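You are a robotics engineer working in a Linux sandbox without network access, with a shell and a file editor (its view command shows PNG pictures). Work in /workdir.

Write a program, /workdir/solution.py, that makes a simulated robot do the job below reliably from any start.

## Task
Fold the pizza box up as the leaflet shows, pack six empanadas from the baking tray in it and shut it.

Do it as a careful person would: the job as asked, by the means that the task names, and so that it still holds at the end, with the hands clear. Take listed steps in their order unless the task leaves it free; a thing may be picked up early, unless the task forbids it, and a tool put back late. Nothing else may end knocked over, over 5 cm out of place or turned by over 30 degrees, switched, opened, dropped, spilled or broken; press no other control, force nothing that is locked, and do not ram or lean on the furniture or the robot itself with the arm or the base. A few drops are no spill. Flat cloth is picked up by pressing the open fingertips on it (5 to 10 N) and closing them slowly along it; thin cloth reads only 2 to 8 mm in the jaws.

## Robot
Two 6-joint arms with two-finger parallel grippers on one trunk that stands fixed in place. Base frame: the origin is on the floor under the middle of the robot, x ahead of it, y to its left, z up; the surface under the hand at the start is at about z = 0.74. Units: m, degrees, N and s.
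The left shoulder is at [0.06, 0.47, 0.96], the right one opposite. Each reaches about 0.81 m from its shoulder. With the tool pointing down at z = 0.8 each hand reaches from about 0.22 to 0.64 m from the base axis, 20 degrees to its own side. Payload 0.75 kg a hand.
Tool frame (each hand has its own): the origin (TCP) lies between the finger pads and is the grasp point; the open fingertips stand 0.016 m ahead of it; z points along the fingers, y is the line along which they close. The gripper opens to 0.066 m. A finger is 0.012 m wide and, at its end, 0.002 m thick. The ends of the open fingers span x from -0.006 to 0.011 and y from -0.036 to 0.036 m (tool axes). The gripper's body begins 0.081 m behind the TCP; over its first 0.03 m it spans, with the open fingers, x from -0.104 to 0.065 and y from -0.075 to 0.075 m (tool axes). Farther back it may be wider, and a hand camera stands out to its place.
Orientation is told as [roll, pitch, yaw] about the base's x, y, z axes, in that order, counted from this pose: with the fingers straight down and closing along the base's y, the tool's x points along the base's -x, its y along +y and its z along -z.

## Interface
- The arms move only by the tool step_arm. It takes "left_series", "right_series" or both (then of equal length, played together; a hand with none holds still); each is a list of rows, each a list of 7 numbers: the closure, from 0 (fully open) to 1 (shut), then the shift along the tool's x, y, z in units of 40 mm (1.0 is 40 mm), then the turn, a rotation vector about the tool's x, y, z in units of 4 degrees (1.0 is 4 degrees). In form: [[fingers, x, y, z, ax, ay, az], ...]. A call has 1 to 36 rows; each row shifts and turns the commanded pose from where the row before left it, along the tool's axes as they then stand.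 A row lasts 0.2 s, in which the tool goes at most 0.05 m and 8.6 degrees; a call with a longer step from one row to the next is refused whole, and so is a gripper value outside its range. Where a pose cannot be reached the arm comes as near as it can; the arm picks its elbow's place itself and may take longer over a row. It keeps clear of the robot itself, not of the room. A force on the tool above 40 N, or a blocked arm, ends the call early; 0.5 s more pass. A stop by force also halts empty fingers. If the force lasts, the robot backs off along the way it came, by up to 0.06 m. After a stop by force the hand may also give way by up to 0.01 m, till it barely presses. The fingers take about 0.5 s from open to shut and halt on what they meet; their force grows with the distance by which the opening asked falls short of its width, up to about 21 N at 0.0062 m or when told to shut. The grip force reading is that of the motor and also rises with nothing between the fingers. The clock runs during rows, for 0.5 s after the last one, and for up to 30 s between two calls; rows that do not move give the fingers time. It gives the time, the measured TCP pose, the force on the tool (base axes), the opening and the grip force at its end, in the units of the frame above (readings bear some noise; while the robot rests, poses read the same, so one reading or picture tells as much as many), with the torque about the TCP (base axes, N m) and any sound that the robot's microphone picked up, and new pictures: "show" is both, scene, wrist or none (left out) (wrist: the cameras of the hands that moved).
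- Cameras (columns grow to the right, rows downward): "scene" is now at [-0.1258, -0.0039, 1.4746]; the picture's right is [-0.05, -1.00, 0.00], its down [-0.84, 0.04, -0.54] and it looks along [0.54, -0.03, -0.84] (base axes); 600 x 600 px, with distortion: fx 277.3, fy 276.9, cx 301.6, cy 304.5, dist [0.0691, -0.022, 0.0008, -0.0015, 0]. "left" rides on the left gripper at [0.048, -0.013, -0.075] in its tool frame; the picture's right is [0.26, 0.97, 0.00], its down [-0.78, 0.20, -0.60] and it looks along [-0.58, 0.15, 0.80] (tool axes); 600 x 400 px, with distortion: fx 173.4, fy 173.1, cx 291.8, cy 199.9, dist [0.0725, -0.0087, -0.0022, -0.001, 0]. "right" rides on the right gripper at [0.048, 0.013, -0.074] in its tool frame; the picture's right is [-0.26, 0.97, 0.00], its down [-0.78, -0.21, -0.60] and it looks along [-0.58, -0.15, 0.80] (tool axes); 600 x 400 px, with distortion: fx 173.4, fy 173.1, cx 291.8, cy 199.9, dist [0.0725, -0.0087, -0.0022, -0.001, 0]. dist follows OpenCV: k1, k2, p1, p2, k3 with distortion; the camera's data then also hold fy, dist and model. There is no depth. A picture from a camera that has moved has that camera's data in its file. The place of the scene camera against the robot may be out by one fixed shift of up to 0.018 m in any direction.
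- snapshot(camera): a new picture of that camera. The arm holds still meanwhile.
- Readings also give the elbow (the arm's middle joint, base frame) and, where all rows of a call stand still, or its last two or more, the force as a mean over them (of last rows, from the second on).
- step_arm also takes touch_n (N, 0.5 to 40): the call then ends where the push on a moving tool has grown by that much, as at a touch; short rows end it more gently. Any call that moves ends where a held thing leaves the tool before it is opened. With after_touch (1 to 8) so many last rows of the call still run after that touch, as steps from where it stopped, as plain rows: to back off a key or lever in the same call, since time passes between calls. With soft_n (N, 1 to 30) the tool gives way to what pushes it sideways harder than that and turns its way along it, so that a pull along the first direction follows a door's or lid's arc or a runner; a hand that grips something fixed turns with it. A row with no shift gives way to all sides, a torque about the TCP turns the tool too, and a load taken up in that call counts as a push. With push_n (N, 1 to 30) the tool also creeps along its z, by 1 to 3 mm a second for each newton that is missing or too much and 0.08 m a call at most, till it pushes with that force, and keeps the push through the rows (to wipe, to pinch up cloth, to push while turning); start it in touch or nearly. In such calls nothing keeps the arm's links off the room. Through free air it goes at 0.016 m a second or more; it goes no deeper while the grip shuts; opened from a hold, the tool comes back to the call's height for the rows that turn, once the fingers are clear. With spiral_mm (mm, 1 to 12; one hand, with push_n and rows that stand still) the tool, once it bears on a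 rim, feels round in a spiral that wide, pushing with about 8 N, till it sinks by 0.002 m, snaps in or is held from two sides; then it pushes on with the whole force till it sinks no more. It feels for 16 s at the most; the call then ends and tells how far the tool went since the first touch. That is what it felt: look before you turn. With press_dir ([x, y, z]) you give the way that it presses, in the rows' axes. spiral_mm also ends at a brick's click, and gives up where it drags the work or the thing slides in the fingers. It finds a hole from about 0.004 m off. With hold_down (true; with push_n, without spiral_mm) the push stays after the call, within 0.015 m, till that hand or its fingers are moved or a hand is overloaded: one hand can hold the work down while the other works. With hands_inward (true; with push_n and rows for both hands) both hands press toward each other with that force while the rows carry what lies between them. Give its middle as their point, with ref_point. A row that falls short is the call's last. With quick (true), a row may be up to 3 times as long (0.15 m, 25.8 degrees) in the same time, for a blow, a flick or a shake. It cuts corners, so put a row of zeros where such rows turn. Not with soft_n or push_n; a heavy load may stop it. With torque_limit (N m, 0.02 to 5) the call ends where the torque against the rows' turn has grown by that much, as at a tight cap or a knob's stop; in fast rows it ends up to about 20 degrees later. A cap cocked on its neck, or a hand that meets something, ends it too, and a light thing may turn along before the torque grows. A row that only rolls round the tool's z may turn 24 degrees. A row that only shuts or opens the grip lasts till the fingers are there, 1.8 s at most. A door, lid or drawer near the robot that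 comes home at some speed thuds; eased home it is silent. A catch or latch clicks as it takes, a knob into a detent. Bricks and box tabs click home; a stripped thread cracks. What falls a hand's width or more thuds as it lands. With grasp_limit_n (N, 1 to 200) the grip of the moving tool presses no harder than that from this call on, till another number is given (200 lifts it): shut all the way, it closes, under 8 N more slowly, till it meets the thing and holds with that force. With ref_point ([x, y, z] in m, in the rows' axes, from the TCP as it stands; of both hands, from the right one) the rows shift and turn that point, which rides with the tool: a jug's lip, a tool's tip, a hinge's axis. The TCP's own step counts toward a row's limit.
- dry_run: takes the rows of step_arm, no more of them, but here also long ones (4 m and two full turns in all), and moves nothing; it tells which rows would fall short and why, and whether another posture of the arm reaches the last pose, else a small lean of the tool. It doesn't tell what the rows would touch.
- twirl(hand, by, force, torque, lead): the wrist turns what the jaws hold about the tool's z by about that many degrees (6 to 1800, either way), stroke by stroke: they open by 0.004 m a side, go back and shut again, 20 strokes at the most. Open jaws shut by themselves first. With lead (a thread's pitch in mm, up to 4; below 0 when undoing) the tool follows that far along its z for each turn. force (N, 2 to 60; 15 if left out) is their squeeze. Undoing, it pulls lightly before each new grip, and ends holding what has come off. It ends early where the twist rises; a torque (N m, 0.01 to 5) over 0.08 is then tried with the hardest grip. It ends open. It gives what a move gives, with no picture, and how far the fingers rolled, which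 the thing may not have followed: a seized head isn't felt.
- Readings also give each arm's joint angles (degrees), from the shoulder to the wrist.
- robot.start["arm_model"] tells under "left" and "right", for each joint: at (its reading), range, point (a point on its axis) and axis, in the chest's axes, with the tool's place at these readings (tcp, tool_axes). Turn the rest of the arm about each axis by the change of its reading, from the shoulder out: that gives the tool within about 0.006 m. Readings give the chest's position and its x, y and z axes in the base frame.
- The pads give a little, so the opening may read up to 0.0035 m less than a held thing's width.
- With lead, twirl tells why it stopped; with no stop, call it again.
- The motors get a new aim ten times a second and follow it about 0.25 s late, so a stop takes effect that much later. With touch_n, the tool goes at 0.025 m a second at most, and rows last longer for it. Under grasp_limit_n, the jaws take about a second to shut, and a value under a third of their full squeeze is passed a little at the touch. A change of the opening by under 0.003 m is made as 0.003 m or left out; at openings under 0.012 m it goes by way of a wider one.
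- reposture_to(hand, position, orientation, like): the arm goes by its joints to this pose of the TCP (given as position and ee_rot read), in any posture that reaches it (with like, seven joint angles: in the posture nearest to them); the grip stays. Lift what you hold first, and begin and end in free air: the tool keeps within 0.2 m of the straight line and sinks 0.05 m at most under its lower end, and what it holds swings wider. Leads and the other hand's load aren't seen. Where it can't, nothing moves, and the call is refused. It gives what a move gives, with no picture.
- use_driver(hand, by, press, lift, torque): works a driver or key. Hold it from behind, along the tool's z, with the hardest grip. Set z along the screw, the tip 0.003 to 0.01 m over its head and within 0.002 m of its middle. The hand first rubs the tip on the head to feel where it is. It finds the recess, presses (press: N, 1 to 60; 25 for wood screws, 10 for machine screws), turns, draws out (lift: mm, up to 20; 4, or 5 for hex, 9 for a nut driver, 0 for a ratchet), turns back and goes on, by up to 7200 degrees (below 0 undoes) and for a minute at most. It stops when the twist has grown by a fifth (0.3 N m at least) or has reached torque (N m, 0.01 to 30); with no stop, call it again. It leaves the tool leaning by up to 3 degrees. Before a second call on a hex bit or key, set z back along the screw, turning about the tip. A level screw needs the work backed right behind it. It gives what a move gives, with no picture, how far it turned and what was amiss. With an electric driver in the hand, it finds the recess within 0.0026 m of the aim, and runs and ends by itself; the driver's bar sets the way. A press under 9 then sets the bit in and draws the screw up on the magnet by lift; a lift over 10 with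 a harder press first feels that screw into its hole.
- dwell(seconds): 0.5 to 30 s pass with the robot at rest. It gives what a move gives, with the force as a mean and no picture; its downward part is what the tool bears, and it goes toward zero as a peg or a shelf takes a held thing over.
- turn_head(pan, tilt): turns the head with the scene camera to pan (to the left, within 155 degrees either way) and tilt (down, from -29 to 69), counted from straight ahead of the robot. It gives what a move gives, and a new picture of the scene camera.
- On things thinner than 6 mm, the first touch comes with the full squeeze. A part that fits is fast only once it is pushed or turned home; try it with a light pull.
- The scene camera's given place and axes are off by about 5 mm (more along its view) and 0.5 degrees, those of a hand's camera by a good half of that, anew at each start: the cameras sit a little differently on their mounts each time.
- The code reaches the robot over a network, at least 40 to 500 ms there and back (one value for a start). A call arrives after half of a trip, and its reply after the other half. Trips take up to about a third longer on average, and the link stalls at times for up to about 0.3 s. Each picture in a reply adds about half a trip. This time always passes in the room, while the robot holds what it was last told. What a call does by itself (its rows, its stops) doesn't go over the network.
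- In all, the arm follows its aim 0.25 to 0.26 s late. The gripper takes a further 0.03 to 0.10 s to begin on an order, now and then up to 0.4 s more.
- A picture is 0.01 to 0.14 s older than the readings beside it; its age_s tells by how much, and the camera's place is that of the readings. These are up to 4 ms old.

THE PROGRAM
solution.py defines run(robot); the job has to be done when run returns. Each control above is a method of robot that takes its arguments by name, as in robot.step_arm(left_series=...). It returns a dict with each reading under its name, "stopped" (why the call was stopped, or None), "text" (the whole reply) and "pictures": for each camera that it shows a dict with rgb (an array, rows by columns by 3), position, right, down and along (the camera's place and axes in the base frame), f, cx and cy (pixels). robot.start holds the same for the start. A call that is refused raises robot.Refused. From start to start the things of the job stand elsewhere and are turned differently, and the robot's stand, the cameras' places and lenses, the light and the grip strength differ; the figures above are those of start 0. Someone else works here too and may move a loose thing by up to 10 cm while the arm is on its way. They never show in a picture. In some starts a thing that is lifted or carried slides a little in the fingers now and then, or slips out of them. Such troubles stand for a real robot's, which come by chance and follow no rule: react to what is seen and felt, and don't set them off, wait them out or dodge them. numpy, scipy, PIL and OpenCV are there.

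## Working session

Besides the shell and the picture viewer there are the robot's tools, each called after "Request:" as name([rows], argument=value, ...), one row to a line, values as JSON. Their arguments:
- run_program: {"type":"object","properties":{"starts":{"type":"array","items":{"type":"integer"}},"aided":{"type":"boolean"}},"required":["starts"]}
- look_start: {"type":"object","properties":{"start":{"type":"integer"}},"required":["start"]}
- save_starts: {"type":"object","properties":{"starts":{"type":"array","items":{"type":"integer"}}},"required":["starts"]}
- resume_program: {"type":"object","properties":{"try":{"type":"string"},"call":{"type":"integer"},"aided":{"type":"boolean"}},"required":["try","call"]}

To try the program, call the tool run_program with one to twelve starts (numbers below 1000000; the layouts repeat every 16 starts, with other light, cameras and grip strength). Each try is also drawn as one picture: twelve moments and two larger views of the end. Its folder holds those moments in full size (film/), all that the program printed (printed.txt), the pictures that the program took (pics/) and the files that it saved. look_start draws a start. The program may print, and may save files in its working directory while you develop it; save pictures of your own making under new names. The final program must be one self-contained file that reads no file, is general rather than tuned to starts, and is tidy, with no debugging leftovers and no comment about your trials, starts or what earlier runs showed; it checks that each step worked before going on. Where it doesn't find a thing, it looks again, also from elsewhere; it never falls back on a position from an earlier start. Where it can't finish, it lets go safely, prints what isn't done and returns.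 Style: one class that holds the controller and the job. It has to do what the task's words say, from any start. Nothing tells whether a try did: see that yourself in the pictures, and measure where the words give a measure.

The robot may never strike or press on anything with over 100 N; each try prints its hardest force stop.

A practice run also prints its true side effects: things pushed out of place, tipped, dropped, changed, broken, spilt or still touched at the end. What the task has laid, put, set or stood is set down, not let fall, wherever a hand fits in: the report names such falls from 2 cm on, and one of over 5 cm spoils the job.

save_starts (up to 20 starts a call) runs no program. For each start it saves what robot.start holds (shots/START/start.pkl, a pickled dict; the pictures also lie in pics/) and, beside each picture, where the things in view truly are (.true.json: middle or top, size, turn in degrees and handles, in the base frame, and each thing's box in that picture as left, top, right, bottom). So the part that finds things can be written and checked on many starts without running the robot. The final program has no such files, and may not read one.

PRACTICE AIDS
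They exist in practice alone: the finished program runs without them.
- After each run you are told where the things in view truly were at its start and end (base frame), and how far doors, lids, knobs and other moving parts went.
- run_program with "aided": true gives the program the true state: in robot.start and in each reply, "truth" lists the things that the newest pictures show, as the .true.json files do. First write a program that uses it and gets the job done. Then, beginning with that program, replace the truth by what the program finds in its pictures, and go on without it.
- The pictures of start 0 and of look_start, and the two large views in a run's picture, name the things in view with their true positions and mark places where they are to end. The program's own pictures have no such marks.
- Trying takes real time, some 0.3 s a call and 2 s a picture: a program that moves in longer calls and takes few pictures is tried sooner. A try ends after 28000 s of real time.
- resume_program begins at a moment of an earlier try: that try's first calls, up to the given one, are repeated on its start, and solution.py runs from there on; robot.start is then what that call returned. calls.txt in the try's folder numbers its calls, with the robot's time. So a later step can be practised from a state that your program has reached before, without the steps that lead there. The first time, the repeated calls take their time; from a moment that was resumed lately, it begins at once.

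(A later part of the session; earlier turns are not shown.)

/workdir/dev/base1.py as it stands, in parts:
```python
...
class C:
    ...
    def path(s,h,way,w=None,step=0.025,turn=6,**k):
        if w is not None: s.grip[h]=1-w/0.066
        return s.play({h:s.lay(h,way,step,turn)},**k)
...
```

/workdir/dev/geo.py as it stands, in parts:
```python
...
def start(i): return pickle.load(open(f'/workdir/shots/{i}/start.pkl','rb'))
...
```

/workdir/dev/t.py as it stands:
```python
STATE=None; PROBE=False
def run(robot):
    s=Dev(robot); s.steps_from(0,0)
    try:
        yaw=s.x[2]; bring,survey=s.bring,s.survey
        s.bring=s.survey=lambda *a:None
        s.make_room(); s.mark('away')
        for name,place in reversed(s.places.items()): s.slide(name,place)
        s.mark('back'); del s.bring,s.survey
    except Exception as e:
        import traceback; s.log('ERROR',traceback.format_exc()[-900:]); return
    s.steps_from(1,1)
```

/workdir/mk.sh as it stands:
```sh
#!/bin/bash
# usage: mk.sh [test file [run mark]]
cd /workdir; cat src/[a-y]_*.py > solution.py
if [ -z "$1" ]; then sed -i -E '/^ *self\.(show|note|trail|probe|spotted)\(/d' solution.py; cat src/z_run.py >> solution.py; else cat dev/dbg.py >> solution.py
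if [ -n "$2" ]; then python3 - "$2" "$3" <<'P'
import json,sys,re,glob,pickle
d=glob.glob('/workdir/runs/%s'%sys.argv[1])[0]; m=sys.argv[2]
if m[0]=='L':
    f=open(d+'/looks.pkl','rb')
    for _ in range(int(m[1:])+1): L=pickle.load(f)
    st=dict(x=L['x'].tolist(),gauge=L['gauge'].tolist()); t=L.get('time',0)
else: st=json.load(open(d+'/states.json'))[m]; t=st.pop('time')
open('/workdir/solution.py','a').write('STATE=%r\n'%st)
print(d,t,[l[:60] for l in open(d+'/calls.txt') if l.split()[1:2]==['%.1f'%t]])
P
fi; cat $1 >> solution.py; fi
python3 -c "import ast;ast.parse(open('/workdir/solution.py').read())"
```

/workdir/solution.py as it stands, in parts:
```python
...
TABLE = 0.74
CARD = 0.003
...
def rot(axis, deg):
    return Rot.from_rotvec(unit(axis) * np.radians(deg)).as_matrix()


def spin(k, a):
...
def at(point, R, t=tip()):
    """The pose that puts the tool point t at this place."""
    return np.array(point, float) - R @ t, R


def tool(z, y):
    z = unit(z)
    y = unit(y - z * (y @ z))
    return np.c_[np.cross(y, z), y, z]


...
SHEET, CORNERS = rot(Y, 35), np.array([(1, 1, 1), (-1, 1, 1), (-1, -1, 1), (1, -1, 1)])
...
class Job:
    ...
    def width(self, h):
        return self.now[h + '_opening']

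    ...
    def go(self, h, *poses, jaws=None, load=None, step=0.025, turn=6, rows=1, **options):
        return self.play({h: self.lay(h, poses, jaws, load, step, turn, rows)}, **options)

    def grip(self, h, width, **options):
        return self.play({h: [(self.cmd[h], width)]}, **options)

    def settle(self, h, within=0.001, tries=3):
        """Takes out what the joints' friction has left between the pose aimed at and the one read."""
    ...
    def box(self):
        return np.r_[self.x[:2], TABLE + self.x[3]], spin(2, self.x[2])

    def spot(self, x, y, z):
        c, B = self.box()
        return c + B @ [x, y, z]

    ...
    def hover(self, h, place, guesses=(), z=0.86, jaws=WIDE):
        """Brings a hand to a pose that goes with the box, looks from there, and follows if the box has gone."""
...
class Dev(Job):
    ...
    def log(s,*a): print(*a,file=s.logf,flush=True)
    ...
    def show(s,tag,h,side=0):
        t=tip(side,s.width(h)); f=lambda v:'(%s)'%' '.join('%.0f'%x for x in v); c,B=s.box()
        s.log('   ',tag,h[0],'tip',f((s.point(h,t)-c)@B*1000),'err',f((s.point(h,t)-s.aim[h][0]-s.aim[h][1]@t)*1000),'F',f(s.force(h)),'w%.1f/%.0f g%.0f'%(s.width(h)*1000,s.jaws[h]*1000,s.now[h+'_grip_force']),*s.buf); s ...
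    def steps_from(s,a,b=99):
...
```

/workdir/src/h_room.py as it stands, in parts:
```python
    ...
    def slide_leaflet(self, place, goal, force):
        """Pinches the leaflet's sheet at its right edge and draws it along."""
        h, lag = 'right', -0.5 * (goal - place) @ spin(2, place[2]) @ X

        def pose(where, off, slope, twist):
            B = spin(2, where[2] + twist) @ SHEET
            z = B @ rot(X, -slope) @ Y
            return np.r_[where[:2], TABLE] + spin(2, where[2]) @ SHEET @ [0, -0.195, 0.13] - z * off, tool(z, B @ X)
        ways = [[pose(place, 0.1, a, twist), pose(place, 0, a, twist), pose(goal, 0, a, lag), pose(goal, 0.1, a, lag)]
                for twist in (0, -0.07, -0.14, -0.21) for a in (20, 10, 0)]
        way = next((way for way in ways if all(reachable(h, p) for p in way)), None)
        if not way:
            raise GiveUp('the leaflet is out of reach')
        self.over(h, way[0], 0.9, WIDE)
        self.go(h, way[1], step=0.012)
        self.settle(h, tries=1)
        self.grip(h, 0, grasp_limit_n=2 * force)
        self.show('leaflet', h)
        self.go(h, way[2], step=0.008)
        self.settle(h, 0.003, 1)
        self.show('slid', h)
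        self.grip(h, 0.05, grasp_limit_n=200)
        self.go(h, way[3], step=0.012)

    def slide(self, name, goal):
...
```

```bash
cd /workdir; for s in 17 33 65; do echo == $s; cat runs/097_start$s/log.txt | cut -c1-200 | sed -E 's/ (tray|leaflet) \[[^]]*\]$//'; done
```

```text
== 17
find leaflet t8 [ 530. -365.  -43.] ([0.568, -0.423, 0.873], -134.0, 0, 8)
survey [0.4 6.4] [-1.7  0.7 -0.3  6.8  1.3 -0.5] [-0.4 -0.2  0.1  2.2 -0.8  0.1] [-0.6 -0.9 -0.7] [-3.5 -0.4  1.4] [-10.    6.3 -15.6] 0.2 cast -0.16 -0.03 -0.04
   
== 0 t=109.7
   
find leaflet t110 [ 505. -355.  -42.] ([0.568, -0.423, 0.873], -134.0, 0, 110)
find leaflet t110 [ 505. -355.  -42.] ([0.568, -0.423, 0.873], -134.0, 0, 110)
    leaflet r tip (312 -124 104) err (0 2 0) F (-3 2 3) w3.4/0 g33
    slid r tip (486 -114 105) err (2 3 1) F (3 -2 5) w3.8/0 g21
find leaflet t146 [ 655. -485.  -42.] ([0.714, -0.553, 0.873], -133.0, 0, 146)
    leaflet r tip (516 -111 117) err (2 -0 9) F (-1 -1 -0) w3.2/0 g33
    slid r tip (490 -117 117) err (2 -1 8) F (-4 7 13) w3.2/0 g33
find leaflet t177 [ 645. -485.  -42.] ([0.708, -0.552, 0.873], -133.0, 0, 177)
find tray t177 [550. 100.  46.] ([0.557, 0.095, 0.746], 137.0, 0, 103)
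find tray t177 [555. 105.  46.] ([0.557, 0.095, 0.746], 137.0, 0, 103)
    tray l tip (-55 389 4) err (1 -1 -0) F (6 -7 11) w0.0/0 g24
    slid l tip (-142 469 3) err (-1 -3 -1) F (7 -10 10) w0.0/0 g23
find tray t205 [550. 215.  44.] ([0.557, 0.095, 0.746], 137.0, 0, 103)
   
L0 t205 0.63 (304 -228 -44.6) e(0 -0 0) 
== away t=204.9
find tray t205 [550. 215.  44.] ([0.557, 0.095, 0.746], 137.0, 0, 103)
    tray l tip (-138 462 3) err (1 -0 -0) F (2 -0 11) w0.0/0 g24
    slid l tip (-59 387 4) err (4 6 0) F (-7 11 14) w0.0/0 g24
find tray t233 [555. 100.  46.] ([0.557, 0.095, 0.746], 137.0, 0, 103)
find leaflet t233 [ 650. -485.  -41.] ([0.708, -0.552, 0.873], -133.0, 0, 233)
    leaflet r tip (511 -114 108) err (0 1 4) F (11 -10 -0) w4.1/0 g20
    slid r tip (317 -128 107) err (2 -5 3) F (5 -7 9) w3.8/0 g20
find leaflet t268 [ 520. -375.  -42.] ([0.58, -0.445, 0.873], -133.0, 0, 268)
    leaflet r tip (336 -128 108) err (-0 2 4) F (-2 2 -0) w3.4/0 g33
    slid r tip (318 -127 108) err (2 -5 4) F (6 -7 8) w3.4/0 g33
find leaflet t296 [ 520. -375.  -42.] ([0.58, -0.444, 0.873], -133.0, 0, 296)
    leaflet r tip (337 -127 107) err (1 2 3) F (-2 2 -0) w3.2/0 g33
    slid r tip (318 -125 107) err (4 -3 4) F (7 -6 9) w3.2/0 g33
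find leaflet t323 [ 520. -375.  -41.] ([0.582, -0.443, 0.873], -133.0, 0, 323)
    leaflet r tip (340 -126 106) err (1 2 2) F (-2 2 -1) w3.1/0 g33
    slid r tip (314 -126 106) err (0 -1 2) F (2 -2 5) w3.4/0 g33
find leaflet t351 [ 520. -370.  -42.] ([0.58, -0.44, 0.873], -133.0, 0, 351)
== back t=351.3
find leaflet t351 [ 520. -370.  -42.] ([0.58, -0.44, 0.873], -133.0, 0, 351)
    leaflet r tip (334 -123 104) err (1 2 0) F (-5 3 6) w3.6/0 g20
    slid r tip (485 -113 105) err (2 4 1) F (-10 11 7) w3.8/0 g21
find leaflet t385 [ 645. -485.  -40.] ([0.707, -0.551, 0.873], -132.0, 0, 385)
find tray t385 [555. 105.  46.] ([0.557, 0.095, 0.746], 137.0, 0, 103)
    tray l tip (-53 386 3) err (1 -1 -0) F (-7 6 17) w0.0/0 g24
    slid l tip (-137 465 3) err (1 -6 -1) F (8 -10 10) w0.0/0 g23
find tray t412 [555. 215.  44.] ([0.557, 0.095, 0.746], 137.0, 0, 103)
   
L1 t412 0.63 (305 -228 -44.6) e(0 -0 0) 
    hold l tip (-61 184 4) err (0 -0 -0) F (5 -10 12) w0.0/0 g26
    dragged r tip (121 24 3) err (-0 -5 0) F (1 -1 0) w59.6/60 g0
    dragged l tip (-117 216 4) err (4 1 0) F (6 -8 0) w0.0/0 g26
L2 t449 r0.68 (364 -190 -22.9) e(0 -3 0) 
    hold l tip (-58 185 4) err (0 -1 -1) F (3 -9 11) w0.0/0 g26
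    dragged r tip (136 6 3) err (3 -6 0) F (2 -6 30) w58.0/60 g0
    dragged l tip (-94 209 4) err (7 4 1) F (10 -4 7) w0.0/0 g26
L3 t485 r0.71 (411 -153 -2.8) e(0 -2 0) 
find leaflet t490 [ 650. -485.  -40.] ([0.707, -0.551, 0.873], -132.0, 0, 490)
survey [-1.7  5.4] [-1.8  0.9 -0.5  6.8  1.3 -0.8] [-0.2  0.   0.1  2.2 -0.9  0.3] [-1.5 -2.6 -0.7] [-3.6 -0.5  2.2] [-15.7   0.3 -21.3] -1.4 cast -0.16 -0.03 -0.04
   
== 1 t=585.2
   
== 33
find leaflet t7 [ 510. -350.  -43.] ([0.568, -0.423, 0.873], -134.0, 0, 7)
survey [-0.4  8.5] [-1.6  0.6 -0.1  6.8  1.3 -0.7] [-0.2 -0.1  0.1  2.2 -0.8  0.1] [-4.1  1.4  3.5] [ 0.   2.5 -0.9] [ -3.   -0.7 -10. ] 0.2 cast -0.05 0.03 0.01
   
== 0 t=109.8
   
find leaflet t110 [ 505. -350.  -43.] ([0.568, -0.423, 0.873], -134.0, 0, 110)
find leaflet t110 [ 505. -350.  -43.] ([0.568, -0.423, 0.873], -134.0, 0, 110)
    leaflet r tip (308 -123 103) err (-1 1 -1) F (0 -3 2) w3.3/0 g28
    slid r tip (489 -115 106) err (3 1 2) F (-2 3 5) w3.3/0 g30
find leaflet t146 [ 655. -490.  -44.] ([0.715, -0.561, 0.873], -136.0, 0, 146)
    leaflet r tip (513 -118 112) err (2 -1 8) F (-4 4 0) w3.0/0 g29
    slid r tip (489 -120 110) err (1 -4 6) F (4 -6 7) w3.3/0 g29
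find leaflet t178 [ 650. -490.  -44.] ([0.712, -0.559, 0.873], -135.0, 0, 178)
    leaflet r tip (510 -120 111) err (3 -1 7) F (3 -3 -1) w3.3/0 g29
    slid r tip (491 -121 110) err (1 -6 6) F (1 -3 10) w3.3/0 g29
find leaflet t210 [ 650. -490.  -43.] ([0.712, -0.56, 0.873], -134.0, 0, 210)
    leaflet r tip (511 -118 111) err (1 2 5) F (7 -5 0) w3.3/0 g29
    slid r tip (489 -119 110) err (0 -2 4) F (-4 4 7) w3.3/0 g29
find leaflet t242 [ 650. -485.  -43.] ([0.71, -0.559, 0.873], -134.0, 0, 242)
find tray t242 [550. 100.  47.] ([0.557, 0.095, 0.746], 137.0, 0, 103)
find tray t242 [550. 100.  47.] ([0.557, 0.095, 0.746], 137.0, 0, 103)
    tray l tip (-53 385 3) err (2 -1 -0) F (5 -6 9) w0.0/0 g21
    slid l tip (-142 472 3) err (-0 -3 -1) F (6 -8 11) w0.0/0 g21
find tray t272 [560. 210.  44.] ([0.557, 0.095, 0.746], 137.0, 0, 103)
   
L0 t272 0.65 (303 -225 -44.8) e(-0 0 0) 
== away t=272.5
find tray t272 [560. 210.  44.] ([0.557, 0.095, 0.746], 137.0, 0, 103)
    tray l tip (-131 475 3) err (1 -1 -0) F (8 -4 10) w0.0/0 g23
    slid l tip (-63 397 3) err (4 5 0) F (-6 11 14) w0.0/0 g22
find tray t302 [550. 110.  47.] ([0.557, 0.095, 0.746], 137.0, 0, 103)
find leaflet t302 [ 650. -485.  -43.] ([0.71, -0.559, 0.873], -134.0, 0, 302)
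    leaflet r tip (506 -115 109) err (1 2 5) F (6 -5 -1) w3.3/0 g28
    slid r tip (313 -127 108) err (2 -6 4) F (3 -9 8) w3.7/0 g28
find leaflet t338 [ 515. -370.  -43.] ([0.578, -0.441, 0.873], -134.0, 0, 338)
== back t=338.3
find leaflet t338 [ 515. -370.  -43.] ([0.578, -0.441, 0.873], -134.0, 0, 338)
    leaflet r tip (331 -129 106) err (1 1 2) F (-1 2 -1) w3.3/0 g29
    slid r tip (488 -114 107) err (3 3 3) F (1 -0 6) w3.3/0 g29
find leaflet t374 [ 655. -485.  -43.] ([0.714, -0.557, 0.873], -135.0, 0, 374)
    leaflet r tip (512 -112 111) err (0 1 5) F (-1 -0 -1) w3.3/0 g29
    slid r tip (488 -117 110) err (1 0 4) F (-8 10 9) w3.3/0 g30
find leaflet t406 [ 645. -485.  -42.] ([0.709, -0.557, 0.873], -134.0, 0, 406)
find tray t406 [550. 110.  47.] ([0.557, 0.095, 0.746], 137.0, 0, 103)
    tray l tip (-65 395 3) err (1 -1 -0) F (-1 2 14) w0.0/0 g22
    slid l tip (-145 474 2) err (-1 -3 -1) F (6 -8 8) w0.0/0 g22
find tray t435 [555. 210.  46.] ([0.557, 0.095, 0.746], 137.0, 0, 103)
   
L1 t435 0.64 (304 -225 -44.7) e(0 0 0) 
    hold l tip (-59 183 3) err (-0 -0 -1) F (-11 12 22) w0.0/0 g22
    dragged r tip (119 25 3) err (-0 0 0) F (-4 -2 1) w56.2/60 g0
    dragged l tip (-115 214 4) err (2 1 1) F (7 -7 2) w0.0/0 g23
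L2 t477 r0.70 (360 -187 -22.4) e(0 -2 1) 
    hold l tip (-59 180 3) err (0 -0 -1) F (-7 8 20) w0.0/0 g22
    dragged r tip (140 5 3) err (2 -3 0) F (1 -3 31) w58.8/60 g0
    dragged l tip (-87 202 4) err (5 3 1) F (8 -5 6) w0.0/0 g22
L3 t515 r0.73 (409 -151 -2.3) e(-1 -2 1) 
find leaflet t522 [ 650. -485.  -43.] ([0.709, -0.557, 0.873], -134.0, 0, 522)
survey [-0.4  5.8] [-1.8  0.9 -0.5  6.9  1.2 -1. ] [-0.1  0.   0.   2.2 -0.9  0.2] [-5.9  0.7  4.1] [-0.6  1.6  0.2] [ -6.3  -7.3 -16.5] -1.2 cast -0.05 0.03 0.01
   
== 1 t=625.9
   
== 65
find leaflet t8 [ 525. -340.  -43.] ([0.568, -0.423, 0.873], -134.0, 0, 8)
survey [0.8 6.5] [-1.4  0.6 -0.2  6.8  1.3 -0.7] [-0.1 -0.2  0.2  2.2 -0.9  0.4] [1.  4.4 0. ] [0.9 0.1 0.1] [ -7.4  -6.5 -10.4] 0.3 cast -0.13 -0.02 -0.09
   
== 0 t=99.3
   
find leaflet t99 [ 510. -350.  -43.] ([0.568, -0.423, 0.873], -134.0, 0, 99)
find leaflet t99 [ 510. -355.  -42.] ([0.568, -0.423, 0.873], -134.0, 0, 99)
    leaflet r tip (313 -120 105) err (-1 4 2) F (-2 -1 5) w3.2/0 g33
    slid r tip (483 -110 106) err (2 4 3) F (-9 11 7) w3.6/0 g21
find leaflet t133 [ 655. -485.  -42.] ([0.713, -0.553, 0.873], -134.0, 0, 133)
    leaflet r tip (513 -112 108) err (-0 1 -1) F (1 -1 -3) w0.0/0 g26
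    slid r tip (486 -112 107) err (1 2 -1) F (9 -9 -7) w0.0/0 g26
find leaflet t162 [ 665. -450.  -47.] ([0.721, -0.52, 0.873], -139.0, 0, 162)
    leaflet r tip (477 -85 103) err (1 3 -1) F (0 -0 4) w3.4/0 g33
    slid r tip (482 -112 105) err (1 3 1) F (-6 8 5) w3.0/0 g33
find leaflet t192 [ 655. -475.  -40.] ([0.712, -0.543, 0.873], -132.0, 0, 192)
find tray t192 [550. 100.  47.] ([0.557, 0.095, 0.746], 137.0, 0, 93)
find tray t192 [550. 100.  47.] ([0.557, 0.095, 0.746], 137.0, 0, 93)
    tray l tip (-53 388 4) err (1 -1 -0) F (-4 5 18) w0.0/0 g26
    slid l tip (-139 471 3) err (-2 -7 -1) F (7 -9 10) w0.0/0 g26
find tray t218 [555. 220.  44.] ([0.557, 0.095, 0.746], 137.0, 0, 93)
   
L0 t218 0.67 (305 -228 -44.6) e(0 -0 0) 
== away t=218.3
find tray t218 [555. 220.  44.] ([0.557, 0.095, 0.746], 137.0, 0, 93)
    tray l tip (-139 468 3) err (1 -1 -0) F (10 -4 7) w0.0/0 g26
    slid l tip (-61 384 4) err (2 5 0) F (-8 11 13) w0.0/0 g26
find tray t244 [550. 100.  47.] ([0.557, 0.095, 0.746], 137.0, 0, 93)
find leaflet t244 [ 655. -475.  -40.] ([0.712, -0.543, 0.873], -132.0, 0, 244)
    leaflet r tip (511 -102 111) err (-0 0 7) F (2 -2 1) w4.0/0 g20
    slid r tip (314 -120 110) err (4 -4 6) F (4 -2 15) w4.0/0 g21
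find leaflet t279 [ 525. -370.  -43.] ([0.586, -0.44, 0.873], -134.0, 0, 279)
    leaflet r tip (333 -122 104) err (1 2 0) F (-4 -0 5) w3.2/0 g33
    slid r tip (310 -122 104) err (-1 -1 0) F (-5 3 6) w3.2/0 g32
find leaflet t306 [ 525. -370.  -43.] ([0.585, -0.438, 0.873], -134.0, 0, 306)
    leaflet r tip (333 -122 105) err (-0 3 1) F (-2 2 0) w3.4/0 g33
    slid r tip (312 -122 105) err (1 -3 1) F (0 -1 5) w3.2/0 g33
find leaflet t332 [ 530. -365.  -43.] ([0.586, -0.437, 0.873], -134.0, 0, 332)
    leaflet r tip (334 -115 107) err (1 1 4) F (-2 3 1) w3.2/0 g34
    slid r tip (314 -119 107) err (3 -3 3) F (8 -5 7) w3.2/0 g34
find leaflet t359 [ 520. -370.  -42.] ([0.583, -0.438, 0.873], -133.0, 0, 359)
== back t=358.6
find leaflet t359 [ 520. -370.  -42.] ([0.583, -0.438, 0.873], -133.0, 0, 359)
    leaflet r tip (332 -124 105) err (-0 3 1) F (-6 4 6) w3.4/0 g20
    slid r tip (483 -112 106) err (1 3 2) F (-7 6 7) w3.6/0 g21
find leaflet t392 [ 655. -485.  -41.] ([0.712, -0.551, 0.873], -133.0, 0, 392)
    leaflet r tip (515 -108 102) err (2 3 -1) F (1 -0 0) w0.0/0 g19
    slid r tip (483 -115 101) err (-0 -0 -2) F (10 -10 -7) w0.0/0 g18
find leaflet t422 [ 680. -455.  -42.] ([0.738, -0.522, 0.873], -134.0, 0, 422)
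    leaflet r tip (510 -71 108) err (2 1 2) F (-4 3 5) w3.4/0 g33
    slid r tip (483 -110 108) err (2 4 2) F (1 3 7) w3.2/0 g33
find leaflet t452 [ 650. -480.  -39.] ([0.708, -0.545, 0.873], -131.0, 0, 452)
find tray t452 [550. 100.  47.] ([0.557, 0.095, 0.746], 137.0, 0, 93)
    tray l tip (-58 383 4) err (0 -1 -0) F (-11 8 15) w0.0/0 g24
    slid l tip (-142 467 3) err (0 -7 -1) F (7 -8 7) w0.0/0 g24
find tray t478 [560. 225.  44.] ([0.557, 0.095, 0.746], 137.0, 0, 93)
   
L1 t478 0.68 (305 -227 -44.6) e(0 0 0) 
    hold l tip (-61 183 4) err (0 -0 -0) F (4 -8 12) w0.0/0 g25
    dragged r tip (116 22 4) err (-0 0 0) F (-0 -1 3) w59.7/60 g0 >>['FORCE']
    dragged l tip (-113 216 5) err (-0 0 0) F (-1 0 3) w0.0/0 g24
L2 t512 r0.71 (359 -189 -23.6) e(-1 -2 0) 
    hold l tip (-59 182 4) err (0 -0 -0) F (-7 6 17) w0.0/0 g26
    dragged r tip (138 10 3) err (0 -2 -0) F (-19 -12 28) w58.7/60 g0
    dragged l tip (-92 205 5) err (7 4 0) F (11 -4 7) w0.0/0 g26
L3 t544 r0.71 (407 -148 -1.6) e(-1 -2 0) 
find leaflet t550 [ 650. -480.  -38.] ([0.708, -0.545, 0.873], -131.0, 0, 550)
survey [-0.1  5.1] [-1.6  0.8 -0.5  6.9  1.3 -0.9] [-0.1 -0.   0.1  2.2 -0.9  0.5] [ 0.1  4.3 -0.1] [ 0.9 -0.6  1.3] [ -9.9  -9.4 -16.6] -1.0 cast -0.13 -0.02 -0.10
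   
== 1 t=639.8
   
```

```bash
cd /workdir; python3 - <<'P'
import sys; sys.path.insert(0,'dev'); from sub import sub
sub('h_room.py','''            return np.r_[where[:2], TABLE] + spin(2, where[2]) @ SHEET @ [0, -0.195, 0.13] - z * off, tool(z, B @ X)
''','''            edge = np.r_[where[:2], TABLE] + spin(2, where[2]) @ SHEET @ [-0.017, -0.195, 0.12]
            return edge - z * off, tool(z, B @ X)
''')
sub('h_room.py','''        self.go(h, way[2], step=0.008)
        self.settle(h, 0.003, 1)
        self.show('slid', h)
        self.grip(h, 0.05, grasp_limit_n=200)
        self.go(h, way[3], step=0.012)
''','''        held = self.width(h) > 0.001
        if held:
            self.go(h, way[2], step=0.008)
            self.settle(h, 0.003, 1)
        self.show('slid', h)
        self.grip(h, 0.05, grasp_limit_n=200)
        self.go(h, way[3 * held], step=0.012)
''')
open('dev/t.py','w').write('''STATE=None; PROBE=False
class T(Dev):
    n=0
    def put(s,h,foot,x,y,lean):
        s.n+=1; rng=np.random.default_rng(int(abs(s.robot.start['left_position'][0])*1e4)+int(s.robot.start['pictures']['scene']['f']*10))
        if not s.places and s.n==rng.choice([2,4,5,6]):
            u=s.box()[1]@-Y; d=rng.uniform(-0.05,0.05,2)
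            s.hover(h,lambda:at(s.spot(d[0],d[1]+0.015,0.07+CARD),rot(np.cross(u,Z),lean)@tool(-Z,np.cross(Z,u)),foot),z=0.83,jaws=None)
            s.grip(h,0.05); s.grip(h,0); s.log('DROP',s.n,d.round(3),s.now['time']); return False
        return Dev.put(s,h,foot,x,y,lean)
def run(robot):
    T(robot).steps_from(0)
''')
P
python3 dev/mock.py 1; ./mk.sh dev/t.py; grep -n "ref\|Refused" solution.py | head
```

```text
leaflet [ 0.628 -0.48  -0.768]
tray [0.557 0.22  0.82 ]
tray [0.557 0.095 0.82 ]
leaflet [ 0.499 -0.356 -0.768]
1 calls 900 rows 4451 pics 216 {'right': 18, 'left': 19, 'scene': 4}
   survey>travel left deck [0.224 0.023 0.838]
   make_room>slide>slide_leaflet>slide_leaflet>g>grip right leaflet [ 0.537 -0.658  0.869] 9.0
   make_room>slide>slide_leaflet>slide_leaflet right leaflet [ 0.528 -0.671  0.874] 9.0
   front_ears>sweep near 0.168
   put_back>slide>slide_leaflet>slide_leaflet right leaflet [ 0.545 -0.695  0.876] 9.0
345:def refine(views, x, root, z):
386:        w = refine(views, y, root, search(views, y, root, z, 12, 0.6))[0]
390:    z, known, share = refine(views, x, root, z)
1657:            except (GiveUp, self.robot.Refused):
1728:                    except (GiveUp,s.robot.Refused) as e:
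```

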